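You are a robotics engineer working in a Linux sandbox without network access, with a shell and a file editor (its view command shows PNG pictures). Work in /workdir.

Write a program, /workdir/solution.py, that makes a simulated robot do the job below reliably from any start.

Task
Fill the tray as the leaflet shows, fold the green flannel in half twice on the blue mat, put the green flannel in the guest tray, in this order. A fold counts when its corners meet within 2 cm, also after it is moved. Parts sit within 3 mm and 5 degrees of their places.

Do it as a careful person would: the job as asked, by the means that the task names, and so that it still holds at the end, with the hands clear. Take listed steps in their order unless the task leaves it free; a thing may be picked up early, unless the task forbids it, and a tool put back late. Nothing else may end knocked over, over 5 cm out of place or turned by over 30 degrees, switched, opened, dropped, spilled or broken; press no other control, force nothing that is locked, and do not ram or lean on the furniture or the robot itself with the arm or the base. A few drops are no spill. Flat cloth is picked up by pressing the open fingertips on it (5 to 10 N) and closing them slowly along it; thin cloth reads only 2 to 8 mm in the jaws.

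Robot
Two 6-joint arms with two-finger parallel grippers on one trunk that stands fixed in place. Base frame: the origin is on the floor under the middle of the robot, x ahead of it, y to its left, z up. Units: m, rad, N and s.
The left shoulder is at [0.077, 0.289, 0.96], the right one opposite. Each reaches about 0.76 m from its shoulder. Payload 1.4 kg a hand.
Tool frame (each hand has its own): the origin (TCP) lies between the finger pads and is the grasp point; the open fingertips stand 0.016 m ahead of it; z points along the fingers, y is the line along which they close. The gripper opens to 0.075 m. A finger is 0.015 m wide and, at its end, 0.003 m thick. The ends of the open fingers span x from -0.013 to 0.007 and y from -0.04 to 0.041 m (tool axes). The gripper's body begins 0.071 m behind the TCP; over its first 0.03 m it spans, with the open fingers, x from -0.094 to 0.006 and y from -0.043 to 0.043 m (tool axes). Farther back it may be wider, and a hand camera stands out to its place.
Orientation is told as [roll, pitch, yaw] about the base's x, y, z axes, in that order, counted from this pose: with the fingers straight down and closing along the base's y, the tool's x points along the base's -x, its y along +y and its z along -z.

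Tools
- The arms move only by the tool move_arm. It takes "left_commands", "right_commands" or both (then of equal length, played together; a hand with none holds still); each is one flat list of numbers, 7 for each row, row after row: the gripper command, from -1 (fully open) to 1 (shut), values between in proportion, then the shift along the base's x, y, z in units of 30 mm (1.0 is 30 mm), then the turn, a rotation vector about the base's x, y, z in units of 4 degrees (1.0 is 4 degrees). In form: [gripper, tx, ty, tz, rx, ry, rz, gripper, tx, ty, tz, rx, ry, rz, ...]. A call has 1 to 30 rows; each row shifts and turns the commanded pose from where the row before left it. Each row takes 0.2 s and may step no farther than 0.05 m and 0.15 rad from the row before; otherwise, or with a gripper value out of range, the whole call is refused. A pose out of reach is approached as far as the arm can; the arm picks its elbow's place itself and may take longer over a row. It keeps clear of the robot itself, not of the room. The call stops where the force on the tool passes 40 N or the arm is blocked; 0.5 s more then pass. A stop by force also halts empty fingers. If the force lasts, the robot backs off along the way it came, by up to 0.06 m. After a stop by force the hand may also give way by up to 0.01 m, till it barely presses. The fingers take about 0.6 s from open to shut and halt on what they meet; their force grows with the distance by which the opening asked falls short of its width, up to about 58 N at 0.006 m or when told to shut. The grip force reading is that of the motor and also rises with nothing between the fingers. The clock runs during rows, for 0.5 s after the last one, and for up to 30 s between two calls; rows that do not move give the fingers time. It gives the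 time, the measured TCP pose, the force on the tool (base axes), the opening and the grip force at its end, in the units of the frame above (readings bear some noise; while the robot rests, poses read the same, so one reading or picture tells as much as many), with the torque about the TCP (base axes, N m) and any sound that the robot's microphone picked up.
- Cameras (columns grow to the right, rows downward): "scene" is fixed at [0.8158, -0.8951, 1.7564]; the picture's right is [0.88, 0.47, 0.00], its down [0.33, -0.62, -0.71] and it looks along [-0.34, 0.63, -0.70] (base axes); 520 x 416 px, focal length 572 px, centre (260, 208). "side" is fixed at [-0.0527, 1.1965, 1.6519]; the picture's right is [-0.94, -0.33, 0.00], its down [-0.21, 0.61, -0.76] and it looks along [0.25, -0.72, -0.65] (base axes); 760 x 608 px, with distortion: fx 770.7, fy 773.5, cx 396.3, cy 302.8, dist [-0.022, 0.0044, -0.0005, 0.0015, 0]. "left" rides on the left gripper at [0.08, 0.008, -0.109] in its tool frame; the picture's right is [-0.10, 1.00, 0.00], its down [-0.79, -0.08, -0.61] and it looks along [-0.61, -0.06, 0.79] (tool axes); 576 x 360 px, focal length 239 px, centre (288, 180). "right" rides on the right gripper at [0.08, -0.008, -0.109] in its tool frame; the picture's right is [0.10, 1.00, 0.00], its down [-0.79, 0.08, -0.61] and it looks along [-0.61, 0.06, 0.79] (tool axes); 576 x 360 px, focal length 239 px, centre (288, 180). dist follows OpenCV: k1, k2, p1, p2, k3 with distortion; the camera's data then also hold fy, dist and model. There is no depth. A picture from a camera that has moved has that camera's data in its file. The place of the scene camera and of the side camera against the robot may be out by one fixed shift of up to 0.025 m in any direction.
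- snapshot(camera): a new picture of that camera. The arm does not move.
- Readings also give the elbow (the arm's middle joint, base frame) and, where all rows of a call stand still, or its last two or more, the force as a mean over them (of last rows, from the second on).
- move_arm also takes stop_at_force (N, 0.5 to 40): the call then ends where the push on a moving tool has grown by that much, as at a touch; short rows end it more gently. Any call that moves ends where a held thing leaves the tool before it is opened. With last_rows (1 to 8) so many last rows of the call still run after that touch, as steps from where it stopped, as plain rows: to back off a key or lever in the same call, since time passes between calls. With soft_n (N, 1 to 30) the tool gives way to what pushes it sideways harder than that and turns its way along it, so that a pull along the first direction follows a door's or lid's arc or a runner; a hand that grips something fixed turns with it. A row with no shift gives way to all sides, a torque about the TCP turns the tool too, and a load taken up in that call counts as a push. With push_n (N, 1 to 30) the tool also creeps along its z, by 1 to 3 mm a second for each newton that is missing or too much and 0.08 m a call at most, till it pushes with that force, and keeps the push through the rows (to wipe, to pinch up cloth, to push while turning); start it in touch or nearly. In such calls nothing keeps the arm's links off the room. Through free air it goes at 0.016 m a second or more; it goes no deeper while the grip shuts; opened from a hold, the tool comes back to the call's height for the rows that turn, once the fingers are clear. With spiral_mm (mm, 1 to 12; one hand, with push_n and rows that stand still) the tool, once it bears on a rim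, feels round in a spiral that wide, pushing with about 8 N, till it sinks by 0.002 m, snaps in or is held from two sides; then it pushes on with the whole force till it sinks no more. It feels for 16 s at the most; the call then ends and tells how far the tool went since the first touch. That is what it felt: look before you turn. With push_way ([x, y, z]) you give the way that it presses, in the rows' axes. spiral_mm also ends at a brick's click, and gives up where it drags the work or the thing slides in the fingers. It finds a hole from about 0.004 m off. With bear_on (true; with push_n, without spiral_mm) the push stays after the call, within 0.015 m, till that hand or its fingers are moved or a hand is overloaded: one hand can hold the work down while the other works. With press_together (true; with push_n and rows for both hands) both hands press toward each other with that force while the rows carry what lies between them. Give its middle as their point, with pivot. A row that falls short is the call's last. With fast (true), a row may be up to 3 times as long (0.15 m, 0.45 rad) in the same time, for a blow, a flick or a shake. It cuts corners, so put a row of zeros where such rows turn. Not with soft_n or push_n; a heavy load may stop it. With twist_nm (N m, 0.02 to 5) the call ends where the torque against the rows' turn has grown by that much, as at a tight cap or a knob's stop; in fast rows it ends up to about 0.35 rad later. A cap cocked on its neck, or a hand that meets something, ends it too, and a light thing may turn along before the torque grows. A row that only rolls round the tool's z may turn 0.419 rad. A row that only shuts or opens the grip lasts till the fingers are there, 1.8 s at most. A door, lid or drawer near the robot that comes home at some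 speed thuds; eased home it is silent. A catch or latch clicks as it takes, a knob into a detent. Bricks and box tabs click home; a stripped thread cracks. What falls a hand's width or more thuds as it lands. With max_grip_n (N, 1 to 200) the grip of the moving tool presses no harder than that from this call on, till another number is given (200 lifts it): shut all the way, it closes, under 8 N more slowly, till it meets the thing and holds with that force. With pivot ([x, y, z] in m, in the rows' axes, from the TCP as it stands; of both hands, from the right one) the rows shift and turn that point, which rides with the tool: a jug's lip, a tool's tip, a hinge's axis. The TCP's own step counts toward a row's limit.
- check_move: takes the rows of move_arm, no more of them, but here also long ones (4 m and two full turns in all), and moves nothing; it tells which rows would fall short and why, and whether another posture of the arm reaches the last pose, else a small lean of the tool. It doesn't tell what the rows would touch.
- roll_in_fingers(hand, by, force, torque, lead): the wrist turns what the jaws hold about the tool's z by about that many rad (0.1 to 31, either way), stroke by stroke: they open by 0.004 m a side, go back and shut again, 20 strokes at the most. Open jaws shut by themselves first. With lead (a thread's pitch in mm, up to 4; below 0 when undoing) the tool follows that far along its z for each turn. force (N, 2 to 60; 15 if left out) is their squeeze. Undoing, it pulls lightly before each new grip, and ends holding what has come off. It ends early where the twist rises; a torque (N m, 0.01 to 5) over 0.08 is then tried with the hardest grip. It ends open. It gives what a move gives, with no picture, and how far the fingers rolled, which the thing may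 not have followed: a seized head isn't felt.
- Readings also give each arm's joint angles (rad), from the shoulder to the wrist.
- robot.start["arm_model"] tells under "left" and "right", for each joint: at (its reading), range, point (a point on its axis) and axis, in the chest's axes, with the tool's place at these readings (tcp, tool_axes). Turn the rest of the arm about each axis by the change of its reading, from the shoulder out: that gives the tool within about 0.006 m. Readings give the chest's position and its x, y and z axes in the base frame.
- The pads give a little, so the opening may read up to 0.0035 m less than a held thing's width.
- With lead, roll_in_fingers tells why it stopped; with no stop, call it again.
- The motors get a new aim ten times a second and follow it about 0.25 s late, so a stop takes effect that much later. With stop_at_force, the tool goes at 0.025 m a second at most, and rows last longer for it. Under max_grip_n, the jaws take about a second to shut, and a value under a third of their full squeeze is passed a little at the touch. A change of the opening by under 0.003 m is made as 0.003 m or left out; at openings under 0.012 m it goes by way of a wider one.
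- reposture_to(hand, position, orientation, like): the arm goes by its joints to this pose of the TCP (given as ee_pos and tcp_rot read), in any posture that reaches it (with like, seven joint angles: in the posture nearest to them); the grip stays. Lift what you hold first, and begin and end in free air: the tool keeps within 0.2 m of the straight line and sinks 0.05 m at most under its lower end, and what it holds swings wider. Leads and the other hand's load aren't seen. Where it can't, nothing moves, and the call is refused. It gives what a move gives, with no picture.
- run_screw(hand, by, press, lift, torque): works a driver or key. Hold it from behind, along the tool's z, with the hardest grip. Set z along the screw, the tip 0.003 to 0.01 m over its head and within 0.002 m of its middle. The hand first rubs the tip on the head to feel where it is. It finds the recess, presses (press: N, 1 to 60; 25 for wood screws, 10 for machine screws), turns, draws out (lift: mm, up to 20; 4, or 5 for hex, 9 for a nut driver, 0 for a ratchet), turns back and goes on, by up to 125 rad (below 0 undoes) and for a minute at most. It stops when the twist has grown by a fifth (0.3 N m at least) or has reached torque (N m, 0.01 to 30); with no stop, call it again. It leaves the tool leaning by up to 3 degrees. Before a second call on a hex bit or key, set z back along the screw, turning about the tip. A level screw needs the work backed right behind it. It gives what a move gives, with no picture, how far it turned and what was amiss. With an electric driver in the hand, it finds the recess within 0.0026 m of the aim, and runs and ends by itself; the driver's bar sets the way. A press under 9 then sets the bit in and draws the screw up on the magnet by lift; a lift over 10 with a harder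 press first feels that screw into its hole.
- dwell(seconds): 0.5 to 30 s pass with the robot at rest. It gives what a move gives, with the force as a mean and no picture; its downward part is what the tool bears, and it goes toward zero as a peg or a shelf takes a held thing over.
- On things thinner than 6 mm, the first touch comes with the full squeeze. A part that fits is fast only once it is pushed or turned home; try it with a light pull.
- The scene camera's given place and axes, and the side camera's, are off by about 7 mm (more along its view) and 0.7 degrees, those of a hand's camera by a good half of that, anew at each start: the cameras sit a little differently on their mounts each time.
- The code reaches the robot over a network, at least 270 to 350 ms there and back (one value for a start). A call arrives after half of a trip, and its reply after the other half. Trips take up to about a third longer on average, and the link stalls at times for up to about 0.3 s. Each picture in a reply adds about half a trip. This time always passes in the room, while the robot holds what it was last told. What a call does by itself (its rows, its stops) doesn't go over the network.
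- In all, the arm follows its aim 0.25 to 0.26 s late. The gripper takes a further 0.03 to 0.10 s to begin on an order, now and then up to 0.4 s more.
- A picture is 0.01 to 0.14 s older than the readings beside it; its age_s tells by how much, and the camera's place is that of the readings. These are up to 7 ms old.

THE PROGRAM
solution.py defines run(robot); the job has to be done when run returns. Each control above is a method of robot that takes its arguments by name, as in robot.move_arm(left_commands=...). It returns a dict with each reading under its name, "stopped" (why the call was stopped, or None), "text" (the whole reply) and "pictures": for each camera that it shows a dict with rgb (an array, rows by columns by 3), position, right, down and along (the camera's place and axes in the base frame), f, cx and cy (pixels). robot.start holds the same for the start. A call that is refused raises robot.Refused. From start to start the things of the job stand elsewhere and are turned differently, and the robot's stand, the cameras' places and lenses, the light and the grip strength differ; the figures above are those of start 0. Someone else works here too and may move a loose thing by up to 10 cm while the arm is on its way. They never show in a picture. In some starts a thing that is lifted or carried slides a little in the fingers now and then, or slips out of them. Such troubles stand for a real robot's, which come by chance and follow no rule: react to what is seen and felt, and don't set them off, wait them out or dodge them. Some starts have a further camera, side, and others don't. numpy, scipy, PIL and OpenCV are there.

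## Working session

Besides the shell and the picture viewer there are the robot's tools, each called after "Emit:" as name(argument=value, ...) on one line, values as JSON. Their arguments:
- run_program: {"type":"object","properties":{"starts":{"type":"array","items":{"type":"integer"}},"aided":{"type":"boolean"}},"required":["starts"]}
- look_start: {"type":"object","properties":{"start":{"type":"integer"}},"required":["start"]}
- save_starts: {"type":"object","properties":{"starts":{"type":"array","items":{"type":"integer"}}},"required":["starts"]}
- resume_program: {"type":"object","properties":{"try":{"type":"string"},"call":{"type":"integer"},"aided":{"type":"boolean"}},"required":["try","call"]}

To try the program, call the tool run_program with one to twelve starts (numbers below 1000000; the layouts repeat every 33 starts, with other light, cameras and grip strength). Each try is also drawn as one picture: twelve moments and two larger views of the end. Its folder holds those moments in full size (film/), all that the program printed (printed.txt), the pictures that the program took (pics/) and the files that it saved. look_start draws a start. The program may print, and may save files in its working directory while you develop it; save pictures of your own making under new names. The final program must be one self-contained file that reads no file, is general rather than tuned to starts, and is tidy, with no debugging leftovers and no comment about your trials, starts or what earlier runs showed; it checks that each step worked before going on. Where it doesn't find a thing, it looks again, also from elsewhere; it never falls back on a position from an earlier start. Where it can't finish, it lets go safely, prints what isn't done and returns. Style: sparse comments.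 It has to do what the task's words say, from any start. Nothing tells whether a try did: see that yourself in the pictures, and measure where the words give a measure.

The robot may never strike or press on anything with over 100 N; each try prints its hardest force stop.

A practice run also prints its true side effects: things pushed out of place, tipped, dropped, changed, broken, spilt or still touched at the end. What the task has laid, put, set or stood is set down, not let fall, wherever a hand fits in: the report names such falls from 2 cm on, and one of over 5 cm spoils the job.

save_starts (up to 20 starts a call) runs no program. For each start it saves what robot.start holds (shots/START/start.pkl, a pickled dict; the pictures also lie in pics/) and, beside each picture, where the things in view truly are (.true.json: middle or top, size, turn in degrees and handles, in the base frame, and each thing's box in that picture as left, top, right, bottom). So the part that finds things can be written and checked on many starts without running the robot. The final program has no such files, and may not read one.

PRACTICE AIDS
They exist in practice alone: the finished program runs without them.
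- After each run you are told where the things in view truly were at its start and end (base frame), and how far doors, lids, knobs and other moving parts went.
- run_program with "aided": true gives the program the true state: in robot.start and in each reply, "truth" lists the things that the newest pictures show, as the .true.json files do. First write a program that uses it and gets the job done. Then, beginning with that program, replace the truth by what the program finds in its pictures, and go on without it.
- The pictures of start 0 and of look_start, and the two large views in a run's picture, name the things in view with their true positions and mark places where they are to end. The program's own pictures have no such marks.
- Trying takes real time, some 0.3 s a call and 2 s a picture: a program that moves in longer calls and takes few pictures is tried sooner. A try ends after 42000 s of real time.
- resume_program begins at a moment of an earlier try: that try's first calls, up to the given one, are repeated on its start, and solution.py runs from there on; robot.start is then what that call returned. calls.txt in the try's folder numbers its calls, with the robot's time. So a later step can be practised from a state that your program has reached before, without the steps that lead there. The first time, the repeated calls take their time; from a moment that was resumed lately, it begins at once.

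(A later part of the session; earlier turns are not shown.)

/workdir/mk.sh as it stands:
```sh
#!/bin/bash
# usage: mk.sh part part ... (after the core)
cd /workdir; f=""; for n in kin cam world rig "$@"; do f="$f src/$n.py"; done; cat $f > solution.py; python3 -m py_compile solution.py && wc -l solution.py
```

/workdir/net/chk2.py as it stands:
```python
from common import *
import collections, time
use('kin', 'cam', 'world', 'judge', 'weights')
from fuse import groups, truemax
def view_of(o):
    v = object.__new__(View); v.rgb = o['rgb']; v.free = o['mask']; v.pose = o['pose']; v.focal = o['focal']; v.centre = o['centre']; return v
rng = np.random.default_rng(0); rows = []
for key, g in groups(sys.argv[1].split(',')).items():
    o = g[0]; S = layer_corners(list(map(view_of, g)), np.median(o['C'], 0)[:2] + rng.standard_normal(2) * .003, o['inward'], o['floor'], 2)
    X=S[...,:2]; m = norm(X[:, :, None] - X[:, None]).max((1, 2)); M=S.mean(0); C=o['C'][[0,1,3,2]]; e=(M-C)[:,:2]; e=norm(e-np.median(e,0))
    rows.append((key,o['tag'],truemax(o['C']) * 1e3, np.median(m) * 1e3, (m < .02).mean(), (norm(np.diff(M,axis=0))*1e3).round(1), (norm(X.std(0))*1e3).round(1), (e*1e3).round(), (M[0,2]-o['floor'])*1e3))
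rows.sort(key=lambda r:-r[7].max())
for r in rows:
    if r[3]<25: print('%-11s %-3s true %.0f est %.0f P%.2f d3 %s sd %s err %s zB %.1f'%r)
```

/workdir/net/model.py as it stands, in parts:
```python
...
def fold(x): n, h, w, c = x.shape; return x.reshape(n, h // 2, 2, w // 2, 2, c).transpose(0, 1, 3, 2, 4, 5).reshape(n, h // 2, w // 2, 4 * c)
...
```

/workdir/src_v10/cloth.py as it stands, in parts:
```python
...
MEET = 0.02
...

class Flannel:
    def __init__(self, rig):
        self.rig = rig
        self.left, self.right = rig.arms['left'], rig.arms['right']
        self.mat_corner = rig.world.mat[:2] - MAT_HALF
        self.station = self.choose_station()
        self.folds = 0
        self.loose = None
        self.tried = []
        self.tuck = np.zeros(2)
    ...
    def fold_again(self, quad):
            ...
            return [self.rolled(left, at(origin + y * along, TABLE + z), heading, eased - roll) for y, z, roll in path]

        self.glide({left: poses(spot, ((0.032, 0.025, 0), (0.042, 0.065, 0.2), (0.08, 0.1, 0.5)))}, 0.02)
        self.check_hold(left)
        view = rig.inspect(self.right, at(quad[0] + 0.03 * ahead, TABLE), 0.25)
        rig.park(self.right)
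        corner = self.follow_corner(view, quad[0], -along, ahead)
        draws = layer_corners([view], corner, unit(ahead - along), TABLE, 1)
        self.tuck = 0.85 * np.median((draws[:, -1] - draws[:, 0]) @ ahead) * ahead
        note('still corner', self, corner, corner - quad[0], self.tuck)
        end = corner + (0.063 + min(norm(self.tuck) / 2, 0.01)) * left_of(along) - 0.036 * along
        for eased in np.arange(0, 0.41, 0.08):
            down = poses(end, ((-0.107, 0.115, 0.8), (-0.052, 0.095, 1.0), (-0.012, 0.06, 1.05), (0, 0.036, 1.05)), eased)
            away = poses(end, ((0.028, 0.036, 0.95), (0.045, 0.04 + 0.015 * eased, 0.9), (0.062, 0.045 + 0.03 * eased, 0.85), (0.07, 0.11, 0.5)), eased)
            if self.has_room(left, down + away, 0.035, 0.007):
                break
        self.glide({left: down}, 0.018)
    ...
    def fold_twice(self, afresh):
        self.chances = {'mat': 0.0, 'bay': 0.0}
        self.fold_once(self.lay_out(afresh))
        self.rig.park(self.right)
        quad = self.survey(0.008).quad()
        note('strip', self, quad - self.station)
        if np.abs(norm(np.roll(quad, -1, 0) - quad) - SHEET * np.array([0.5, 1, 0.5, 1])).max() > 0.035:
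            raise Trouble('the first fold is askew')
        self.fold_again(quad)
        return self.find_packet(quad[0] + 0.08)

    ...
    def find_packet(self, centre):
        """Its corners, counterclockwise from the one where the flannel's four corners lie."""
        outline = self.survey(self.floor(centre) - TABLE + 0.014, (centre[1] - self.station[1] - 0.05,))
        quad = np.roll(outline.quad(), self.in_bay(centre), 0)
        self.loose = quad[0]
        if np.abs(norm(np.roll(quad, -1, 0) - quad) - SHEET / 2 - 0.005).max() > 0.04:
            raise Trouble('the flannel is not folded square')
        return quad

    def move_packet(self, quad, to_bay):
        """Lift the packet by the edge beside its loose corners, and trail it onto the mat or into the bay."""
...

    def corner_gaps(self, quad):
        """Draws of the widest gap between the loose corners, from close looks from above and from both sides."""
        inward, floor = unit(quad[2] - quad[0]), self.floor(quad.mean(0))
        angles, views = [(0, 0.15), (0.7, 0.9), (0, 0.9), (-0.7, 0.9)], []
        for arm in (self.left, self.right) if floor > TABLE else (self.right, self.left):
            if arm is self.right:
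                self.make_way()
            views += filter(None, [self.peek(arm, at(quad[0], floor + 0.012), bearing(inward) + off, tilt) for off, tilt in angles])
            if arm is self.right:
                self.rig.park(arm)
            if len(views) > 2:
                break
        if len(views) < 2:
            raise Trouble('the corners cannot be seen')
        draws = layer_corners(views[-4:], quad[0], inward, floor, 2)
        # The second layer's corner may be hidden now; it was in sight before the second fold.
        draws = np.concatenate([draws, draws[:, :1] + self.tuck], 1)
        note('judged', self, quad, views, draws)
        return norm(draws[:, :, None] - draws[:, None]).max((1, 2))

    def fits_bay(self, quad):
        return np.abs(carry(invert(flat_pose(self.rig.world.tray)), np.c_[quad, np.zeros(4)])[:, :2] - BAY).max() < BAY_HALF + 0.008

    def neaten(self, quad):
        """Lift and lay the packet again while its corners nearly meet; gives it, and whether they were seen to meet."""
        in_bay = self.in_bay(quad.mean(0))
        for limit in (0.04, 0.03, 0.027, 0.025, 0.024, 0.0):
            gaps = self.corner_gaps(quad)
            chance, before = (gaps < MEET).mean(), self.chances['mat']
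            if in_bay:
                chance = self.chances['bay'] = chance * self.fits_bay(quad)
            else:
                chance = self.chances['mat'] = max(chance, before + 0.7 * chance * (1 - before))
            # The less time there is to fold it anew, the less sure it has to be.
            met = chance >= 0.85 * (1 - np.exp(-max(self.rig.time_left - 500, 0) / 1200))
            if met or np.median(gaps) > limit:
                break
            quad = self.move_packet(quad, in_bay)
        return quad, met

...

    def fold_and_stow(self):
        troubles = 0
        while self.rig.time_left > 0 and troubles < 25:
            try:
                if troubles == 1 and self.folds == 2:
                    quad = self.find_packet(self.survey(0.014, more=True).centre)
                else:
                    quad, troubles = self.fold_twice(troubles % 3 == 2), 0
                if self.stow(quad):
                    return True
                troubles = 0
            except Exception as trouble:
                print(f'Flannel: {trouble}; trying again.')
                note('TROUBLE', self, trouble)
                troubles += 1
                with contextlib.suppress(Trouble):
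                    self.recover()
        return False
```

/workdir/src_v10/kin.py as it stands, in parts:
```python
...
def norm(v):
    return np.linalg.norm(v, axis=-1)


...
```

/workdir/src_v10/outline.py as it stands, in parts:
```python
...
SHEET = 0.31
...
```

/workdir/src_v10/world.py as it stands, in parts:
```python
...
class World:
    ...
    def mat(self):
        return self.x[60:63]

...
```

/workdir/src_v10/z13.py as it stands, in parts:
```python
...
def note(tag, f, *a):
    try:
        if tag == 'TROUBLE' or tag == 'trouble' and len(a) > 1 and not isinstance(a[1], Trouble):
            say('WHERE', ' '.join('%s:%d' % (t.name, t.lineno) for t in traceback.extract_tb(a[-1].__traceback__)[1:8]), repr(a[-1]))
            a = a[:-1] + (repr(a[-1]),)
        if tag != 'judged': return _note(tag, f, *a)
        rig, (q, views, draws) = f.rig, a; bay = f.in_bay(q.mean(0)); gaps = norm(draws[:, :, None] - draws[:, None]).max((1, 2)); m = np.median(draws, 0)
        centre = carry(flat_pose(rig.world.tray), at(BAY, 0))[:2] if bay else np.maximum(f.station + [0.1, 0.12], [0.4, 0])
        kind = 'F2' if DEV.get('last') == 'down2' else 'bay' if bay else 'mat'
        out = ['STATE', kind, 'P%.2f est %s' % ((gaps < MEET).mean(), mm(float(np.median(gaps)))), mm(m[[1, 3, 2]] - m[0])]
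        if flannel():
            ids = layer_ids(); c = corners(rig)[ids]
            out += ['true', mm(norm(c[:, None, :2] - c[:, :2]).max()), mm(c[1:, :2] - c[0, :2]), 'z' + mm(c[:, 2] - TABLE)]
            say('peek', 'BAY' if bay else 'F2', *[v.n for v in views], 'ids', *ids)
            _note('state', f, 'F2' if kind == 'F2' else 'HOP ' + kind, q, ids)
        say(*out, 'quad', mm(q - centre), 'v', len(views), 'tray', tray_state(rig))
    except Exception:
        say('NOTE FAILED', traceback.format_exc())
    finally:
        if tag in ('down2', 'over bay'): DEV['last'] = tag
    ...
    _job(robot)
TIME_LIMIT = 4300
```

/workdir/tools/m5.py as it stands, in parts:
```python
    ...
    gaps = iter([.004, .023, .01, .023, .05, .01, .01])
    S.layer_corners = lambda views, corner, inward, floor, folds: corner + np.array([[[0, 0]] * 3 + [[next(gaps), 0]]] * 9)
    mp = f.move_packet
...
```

```bash
cd /workdir/net; OMP_NUM_THREADS=1 python chk2.py 045,048 | cut -c1-130
```

```text
045:27:1    F2  true 22 est 18 P0.74 d3 [15.9 18.5 18.4] sd [2.2 6.4 2.3 1.8] err [ 0. 22.  1.  1.] zB 4.2
045:20:1    F2  true 13 est 14 P1.00 d3 [ 5.4  9.5 18.2] sd [1.7 3.7 1.6 1.7] err [1. 3. 0. 0.] zB 3.4
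045:20:2    BAY true 14 est 13 P1.00 d3 [ 5.5  7.3 16.4] sd [2.4 4.3 2.  2.1] err [0. 2. 1. 1.] zB 4.4
048:79:0    F2  true 18 est 20 P0.51 d3 [ 6.3 21.5  6.1] sd [1.8 1.9 3.1 1.9] err [1. 0. 2. 0.] zB 3.1
048:68:0    F2  true 24 est 25 P0.00 d3 [ 8.6 15.1 13.4] sd [1.9 1.7 1.7 1.8] err [0. 0. 1. 1.] zB 6.0
048:68:1    BAY true 23 est 23 P0.03 d3 [ 4.4 17.8 12.1] sd [1.9 1.8 1.8 2. ] err [1. 1. 0. 0.] zB 4.5
048:74:0    F2  true 22 est 23 P0.01 d3 [ 9.6 31.1  8.5] sd [1.6 2.4 1.8 1.8] err [0. 1. 0. 0.] zB 3.0
048:79:1    BAY true 20 est 20 P0.49 d3 [ 5.9 16.3  6.9] sd [2.2 1.7 2.4 2. ] err [1. 0. 1. 0.] zB 5.6
048:81:0    F2  true 24 est 24 P0.00 d3 [ 4.7 32.7 24.4] sd [1.6 2.3 1.6 1.9] err [0. 0. 0. 0.] zB 3.1
```

```bash
cd /workdir; python - <<'E'
s=open('src/cloth.py').read()
def rep(a,b):
    global s
    assert s.count(a)==1,(s.count(a),a)
    s=s.replace(a,b)
rep("np.median((draws[:, -1] - draws[:, 0]) @ ahead)","np.median((draws[:, -1] - draws[:, 0])[:, :2] @ ahead)")
rep('''    def corner_gaps(self, quad):
        """Draws of the widest gap between the loose corners, from close looks from above and from both sides."""
''','''    def judge(self, quad):
        """The widest gap between the loose corners and the chance that they meet, from close looks from above and both sides."""
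''')
rep('''        # The second layer's corner may be hidden now; it was in sight before the second fold.
        draws = np.concatenate([draws, draws[:, :1] + self.tuck], 1)
        note('judged', self, quad, views, draws)
        return norm(draws[:, :, None] - draws[:, None]).max((1, 2))
''','''        # A wave in the bottom layer shortens a side and draws that corner out of sight, under the next one.
        bottom, second = draws.mean(0)[:2]
        plain = norm(second - bottom) > 0.003 and bottom[2] < floor + 0.0053 and sides_of(quad).min() > SHEET / 2 - 0.006
        # The second layer's corner may be hidden too; it was in sight before the second fold.
        spots = np.concatenate([draws[..., :2], draws[:, :1, :2] + self.tuck], 1)
        gaps = norm(spots[:, :, None] - spots[:, None]).max((1, 2))
        note('judged', self, quad, views, spots, '%s d%.1f z%.1f s%.0f' % ('plain' if plain else 'DOUBT', norm(second - bottom) * 1e3, (bottom[2] - floor) * 1e3, sides_of(quad).min() * 1e3))
        return np.median(gaps), (gaps < MEET).mean() * (1.0 if plain else 0.6)
''')
rep("np.abs(norm(np.roll(quad, -1, 0) - quad) - SHEET * np.array","np.abs(sides_of(quad) - SHEET * np.array")
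rep("np.abs(norm(np.roll(quad, -1, 0) - quad) - SHEET / 2","np.abs(sides_of(quad) - SHEET / 2")
rep('''class Flannel:
''','''def sides_of(quad):
    return norm(np.roll(quad, -1, 0) - quad)


class Flannel:
''')
a=s.index("    def neaten(self, quad):"); b=s.index("    def fold_and_stow")
s=s[:a]+'''    def neaten(self, quad, limits):
        """Lift and lay the packet again while its corners nearly meet; gives it, and whether they were seen to meet."""
        in_bay = self.in_bay(quad.mean(0))
        while True:
            widest, chance = self.judge(quad)
            if in_bay:
                chance = self.chances['bay'] = chance * self.fits_bay(quad)
            else:
                before = self.chances['mat']
                chance = self.chances['mat'] = max(chance, before + 0.7 * chance * (1 - before))
            # The less time there is to fold it anew, the less sure it has to be.
            met = chance >= (0.9 if in_bay else 0.8) * (1 - np.exp(-max(self.rig.time_left - 500, 0) / 1200))
            if met or widest > next(limits, 0):
                return quad, met
            quad = self.move_packet(quad, in_bay)

    def stow(self, quad):
        """Get the corners to meet on the mat, then in the bay; if they will not, the packet is left on the mat."""
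        limits = iter((0.035, 0.023, 0.022, 0.021, 0.021))
        for _ in range(2):
            if not self.in_bay(quad.mean(0)):
                quad, met = self.neaten(quad, limits)
                if not met:
                    return False
                quad = self.move_packet(quad, True)
            quad, met = self.neaten(quad, limits)
            if met:
                return True
            quad, self.chances['mat'] = self.move_packet(quad, False), 0.0
        return False

'''+s[b:]
open('src/cloth.py','w').write(s)
s=open('src/z13.py').read()
rep("rig, (q, views, draws) = f.rig, a;","rig, (q, views, draws, plain) = f.rig, a;")
rep("out = ['STATE', kind,","out = ['STATE', kind, plain,")
rep("TIME_LIMIT = 4300","TIME_LIMIT = 5000")
open('src/z13.py','w').write(s)
for f in ('tools/m4.py','tools/m5.py'):
    s=open(f).read()
    rep("corner + np.array([[[0, 0]] * 3 + [[next(gaps), 0]]] * 9)","np.r_[corner, floor] + np.array([[[0, 0, .003], [0, 0, .009], [0, 0, .015], [next(gaps), 0, .02]]] * 9)")
    open(f,'w').write(s)
E
cat > fin.sh <<'E'
#!/bin/bash
# the final build: no hooks, no note() lines
cd /workdir; for n in kin cam world rig setup parts plan fill outline judge cloth main weights; do grep -v -E '^\s*note\(' src/$n.py; done > ${1:-solution.py}; python3 -m py_compile ${1:-solution.py} && wc -l ${1:-solution.py}
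E
chmod +x fin.sh; ./fin.sh /tmp/final.py; python3 -m pyflakes /tmp/final.py 2>&1 | head; ./mk.sh setup parts plan fill outline judge cloth main weights; cd tools; python m4.py 0 3 7; cd ..;  ./mk.sh setup parts plan fill outline judge cloth main weights z0 q0 z13 dev; cd tools; python m5.py | grep -E "STATE|FAILED|True|False|Error" | cut -c1-150
```

```text
3294 /tmp/final.py
python3.13: No module named pyflakes
3328 solution.py
 [('stow', 2883), ('neaten', 2862), ('judge', 2845), ('<lambda>', 17)]
(0.455, 0) False 613s room111/111 eased0.00 room1111 J4 >m J4 >b J4 >m J4 room111/111 eased0.00 room1111 J4 >b
(0.355, 0.05) True 411s room111/111 eased0.24 room1111 J4 >m J3 >b J4 >b J4 >m J3 >b J4
(0.355, 0.1) True 411s room111/111 eased0.40 room1011 J4 >m J3 >b J3 >b J3 >m J3 >b J3
3489 solution.py
(0.455, 0) False 4211s
[1349 3909s] kite 378 (4,12) True True | T ((596,283,8),(507,253,3),(554,227,20),(446,427,4)) open 0.22 | l 3 (-127,-75,-21) w4.0
[1365 3951s] trailed True 1013 | T ((596,283,8),(507,253,3),(554,227,20),(446,427,4)) open 0.22 | r 2 (35,-1,-90) w4.0
[1457 4211s] WHERE  ZeroDivisionError('division by zero')
[1457 4211s] TROUBLE ZeroDivisionError('division by zero') | T ((596,283,8),(507,253,3),(554,227,20),(446,427,4)) open 0.22
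[1457 4211s] WHERE  ZeroDivisionError('division by zero')
[1457 4211s] trouble green bottle ZeroDivisionError('division by zero')
```

```bash
cd /workdir && ls && ls src && cat fin.sh mk.sh && ps aux | grep -E "python" | head
```

```text
__pycache__
fin.sh
mk.sh
net
pics
runs
shots
solution.py
src
src_v1
src_v10
src_v2
src_v3
src_v4
src_v5
src_v6
src_v7
src_v8
src_v9
start0
tools
twin
v
cam.py
cloth.py
dev.py
fill.py
judge.py
kin.py
main.py
outline.py
p1.py
p2.py
parts.py
plan.py
q0.py
q1.py
q2.py
q3.py
rig.py
setup.py
weights.py
world.py
x1.py
x2.py
x3.py
x3b.py
x4.py
x5.py
x6.py
x7.py
x_base.py
y0.py
y1.py
y2.py
y3.py
z0.py
z1.py
z10.py
z11.py
z12.py
z13.py
z2.py
z3.py
z4.py
z5.py
z6.py
z7.py
z8.py
z9.py
#!/bin/bash
# the final build: no hooks, no note() lines
cd /workdir; for n in kin cam world rig setup parts plan fill outline judge cloth main weights; do grep -v -E '^\s*note\(' src/$n.py; done > ${1:-solution.py}; python3 -m py_compile ${1:-solution.py} && wc -l ${1:-solution.py}
#!/bin/bash
# usage: mk.sh part part ... (after the core)
cd /workdir; f=""; for n in kin cam world rig "$@"; do f="$f src/$n.py"; done; cat $f > solution.py; python3 -m py_compile solution.py && wc -l solution.py
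agent     5418  0.0  0.0   4320  2680 ?        S    15:15   0:00 grep -E python
```

```bash
cd /workdir && grep -E "STATE|NOTE FAILED" /tmp/mock/say.txt | head -8 | cut -c1-220; wc -l src/*.py | tail -30; cat src/z13.py; cat src/dev.py
```

```text
[50 152s] STATE F2 plain d6.0 z3.0 s162 P0.00 est 23 ((0,0),(23,0),(0,0)) true 184 ((61,-174),(61,-174),(0,0)) z(4,3,3,4) quad ((-99,-111),(63,-111),(63,51),(-99,51)) v 4 tray (0,0)-90.0
[68 208s] STATE mat plain d6.0 z3.0 s162 P1.00 est 10 ((0,0),(10,0),(0,0)) true 184 ((61,-174),(61,-174),(0,0)) z(4,3,3,4) quad ((-73,-81),(89,-81),(89,81),(-73,81)) v 4 tray (0,0)-90.0
[85 258s] STATE bay plain d6.0 z3.0 s162 P0.00 est 23 ((0,0),(23,0),(0,0)) true 184 ((61,-174),(61,-174),(0,0)) z(4,3,3,4) quad ((-81,76),(-81,-86),(81,-86),(81,76)) v 4 tray (0,0)-90.0
[104 323s] STATE mat plain d6.0 z3.0 s162 P0.00 est 50 ((0,0),(50,0),(0,0)) true 184 ((61,-174),(61,-174),(0,0)) z(4,3,3,4) quad ((-73,-81),(89,-81),(89,81),(-73,81)) v 4 tray (0,0)-90.0
[183 556s] STATE F2 plain d6.0 z3.0 s162 P1.00 est 10 ((0,0),(10,0),(0,0)) true 184 ((61,-174),(61,-174),(0,0)) z(4,3,3,4) quad ((-99,-111),(63,-111),(63,51),(-99,51)) v 4 tray (0,0)-90.0
   368 src/weights.py
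   278 src/world.py
    16 src/x1.py
    40 src/x2.py
   180 src/x3.py
    18 src/x3b.py
    42 src/x4.py
    25 src/x5.py
    21 src/x6.py
    24 src/x7.py
    45 src/x_base.py
    62 src/y0.py
    43 src/y1.py
    23 src/y2.py
    34 src/y3.py
    35 src/z0.py
    42 src/z1.py
   154 src/z10.py
    49 src/z11.py
    61 src/z12.py
    43 src/z13.py
    20 src/z2.py
    25 src/z3.py
    40 src/z4.py
    45 src/z5.py
   147 src/z6.py
    24 src/z7.py
    61 src/z8.py
    65 src/z9.py
  4903 total

_bearings = get_bearings
def get_bearings(rig):
    for t in rig.robot.start.get('truth') or []:
        if t['name'] == 'blue mat': DEV['tray'] = np.array(t.get('top', t.get('centre'))) - [0.025, 0.425, 0]
    _bearings(rig)
    DEV.setdefault('tray', at(rig.world.tray[:2], 0))
    say('world', rig.world.tray, rig.world.mat, DEV.get('tray'))
def layer_ids():
    held = [a for a in DEV['log'] if a[0] == 'down'][-1]
    T, T2 = (norm(held[2] - tip_of(held[3][h][0])).argmin() for h in ('right', 'left'))
    return [(2 * T - T2) % 4, T, (2 * T2 - T) % 4, T2]
def tray_state(rig):
    t = true_of('guest tray')
    return t and mm(np.array(t['centre'])[:2] - DEV['tray'][:2]) + '%.1f' % t['yaw']
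_note = note
def note(tag, f, *a):
    try:
        if tag == 'TROUBLE' or tag == 'trouble' and len(a) > 1 and not isinstance(a[1], Trouble):
            say('WHERE', ' '.join('%s:%d' % (t.name, t.lineno) for t in traceback.extract_tb(a[-1].__traceback__)[1:8]), repr(a[-1]))
            a = a[:-1] + (repr(a[-1]),)
        if tag != 'judged': return _note(tag, f, *a)
        rig, (q, views, draws, plain) = f.rig, a; bay = f.in_bay(q.mean(0)); gaps = norm(draws[:, :, None] - draws[:, None]).max((1, 2)); m = np.median(draws, 0)
        centre = carry(flat_pose(rig.world.tray), at(BAY, 0))[:2] if bay else np.maximum(f.station + [0.1, 0.12], [0.4, 0])
        kind = 'F2' if DEV.get('last') == 'down2' else 'bay' if bay else 'mat'
        out = ['STATE', kind, plain, 'P%.2f est %s' % ((gaps < MEET).mean(), mm(float(np.median(gaps)))), mm(m[[1, 3, 2]] - m[0])]
        if flannel():
            ids = layer_ids(); c = corners(rig)[ids]
            out += ['true', mm(norm(c[:, None, :2] - c[:, :2]).max()), mm(c[1:, :2] - c[0, :2]), 'z' + mm(c[:, 2] - TABLE)]
            say('peek', 'BAY' if bay else 'F2', *[v.n for v in views], 'ids', *ids)
            _note('state', f, 'F2' if kind == 'F2' else 'HOP ' + kind, q, ids)
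        say(*out, 'quad', mm(q - centre), 'v', len(views), 'tray', tray_state(rig))
    except Exception:
        say('NOTE FAILED', traceback.format_exc())
    finally:
        if tag in ('down2', 'over bay'): DEV['last'] = tag
def print(*a):
    say('PRINT', *a)
    import builtins; builtins.print(*a)
_job = run
def run(robot):
    _job(robot)
TIME_LIMIT = 5000


# ---- development hooks
import pickle, time, traceback, atexit
np.set_printoptions(precision=4, suppress=True, linewidth=170)
LOG = []
def say(*a):
    with open('say.txt', 'a') as f: f.write(' '.join(map(str, (f'[{DEV["n"]} {DEV["t"]:.0f}s]',) + a)) + '\n')
DEV = dict(n=0, t=0.0, truth=None, views=0)
_call, _picture, _place = Rig.call, Rig.picture, Rig.place_view
def call_(self, control, **kw):
    r = _call(self, control, **kw); DEV['n'] += 1; DEV['t'] = r['t']; DEV['text'] = r['text']
    if r['stopped'] or 'out of reach' in r['text']:
        say('STOP', r['stopped'], [l for l in r['text'].split('\n') if 'reach' in l or 'sound' in l or 'heard' in l], {h: tip_of(a.pose).round(3) for h, a in self.arms.items() if a.grip > .9})
    return r
class Spy:
    def __init__(s, robot): s.r = robot; s.start = robot.start; s.Refused = robot.Refused; DEV['truth'] = robot.start.get('truth')
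    def __getattr__(s, n): return getattr(s.r, n)
    def snapshot(s, camera):
        r = s.r.snapshot(camera=camera); DEV['n'] += 1; DEV['truth'] = r.get('truth'); return r
def picture_(self, camera):
    v = _picture(self, camera); v.n = DEV['n']; v.truth = DEV['truth']; v.camera = camera
    if camera not in self.arms: keep(v)
    return v
def keep(v):
    d = {k: w for k, w in v.__dict__.items() if k not in ('colour', 'light', 'blue', 'rgb', 'free', 'hues', 'maps')}
    d['png'] = cv2.imencode('.png', v.rgb)[1]
    with open('views.pkl', 'ab') as f: pickle.dump(d, f)
def place_(self, v):
    _place(self, v); v.world = (self.world.tray.copy(), self.world.mat.copy()); v.cast = np.median(self.casts[v.camera], 0) if self.casts.get(v.camera) else np.zeros(2); keep(v); return v
Rig.call, Rig.picture, Rig.place_view = call_, picture_, place_
def true_of(name):
    return next((t for t in DEV['truth'] or [] if t['name'] == name and 'centre' in t), None)
_run = run
def run(robot):
    t = time.process_time()
    try: _run(Spy(robot))
    except Exception:
        say(traceback.format_exc())
    say('cpu', time.process_time() - t)

def rebuild(name): return object.__new__(globals()[name])
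class Saver(pickle.Pickler):
    def persistent_id(s, o):
        if isinstance(o, type) and globals().get(o.__name__) is o and o.__module__ == Rig.__module__: return o.__name__
        for n in ('TUBE', 'DISH', 'SOAP', 'POT', 'CANDLE', 'LID'):
            if o is globals().get(n, s): return n
        if isinstance(o, Spy): return 'robot'
def save_rig(rig, extra=None):
    with open(f'rig_{DEV["n"]}.pkl', 'wb') as f: Saver(f).dump((rig, extra, DEV['n']))
def load_rig(robot, path):
    u = type('U', (pickle.Unpickler,), {'persistent_load': lambda s, n: robot if n == 'robot' else globals()[n]})(open(path, 'rb'))
    rig, extra, DEV['n'] = u.load()
    return rig, extra
def mine(rig, p):
    """true point -> my frame"""
    t = DEV['tray']
    return np.asarray(p, float) + at(rig.world.tray[:2] - t[:2], 0)
```

```bash
cd /workdir && wc src/{kin,cam,world,rig,setup,parts,plan,fill,outline,judge,cloth,main}.py && cat src/main.py
```

```text
   246   1098   7522 src/kin.py
   135    850   6842 src/cam.py
   278   1676  13310 src/world.py
   372   2079  17993 src/rig.py
    30    178   1715 src/setup.py
   354   2229  18279 src/parts.py
   188   1319  10222 src/plan.py
   421   2426  21896 src/fill.py
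   147    917   7637 src/outline.py
    70    474   3724 src/judge.py
   665   4024  35309 src/cloth.py
    54    230   2027 src/main.py
  2960  17500 146476 total


# ---------------------------------------------------------------- the job

def clear_hands(rig):
    """Set down what is still held, and take the hands out of the way."""
    for arm in rig.arms.values():
        with contextlib.suppress(Trouble):
            if arm.grip > 0.99:
                tip = tip_of(arm.pose)
                rig.line(arm, shifted(arm.pose, (floor_at(tip[:2], rig.world.tray) + 0.02 - tip[2]) * UP), pace=0.01, stop_at_force=12)
                rig.jaws(arm, min(arm.opening + 0.02, JAW), 3)
        arm.load = np.zeros((0, 4))
        with contextlib.suppress(Trouble):
            rig.park(arm)


def fill_tray(rig):
    """Gives the names of the parts that were not seen to sit in their places, and whether all are in the tray at least."""
    filler = Filler(rig)
    for _ in range(3):
        try:
            filler.fill()
            return [part.name for part in filler.parts if not part.seated], True
        except Exception as trouble:
            print(f'Tray: {trouble}.')
            note('trouble', filler, filler.parts[0], trouble)
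            clear_hands(rig)
    return [part.name for part in filler.parts if not part.seated], False


def do_job(rig, undone):
    get_bearings(rig)
    amiss, filled = fill_tray(rig)
    undone[:1] = [f'the {name} is not in its place' for name in amiss]
    if not filled:
        return
    rig.lowest, rig.heap = TABLE, 0.0
    rig.send({hand: [arm.aim] for hand, arm in rig.arms.items()}, max_grip_n=200)
    flannel = Flannel(rig)
    if flannel.fold_and_stow():
        undone[-2:] = ["the flannel's corners may be over 2 cm apart"] * int(min(flannel.chances.values()) < 0.6)


def run(robot):
    rig = Rig(robot)
    undone = ['the tray is not filled', 'the flannel is not folded', 'the flannel is not in the tray']
    try:
        do_job(rig, undone)
    except Trouble as trouble:
        print(f'Stopped: {trouble}.')
    if rig.world:
        clear_hands(rig)
    print('Not done: ' + '; '.join(undone) + '.' if undone else 'Done.')
```

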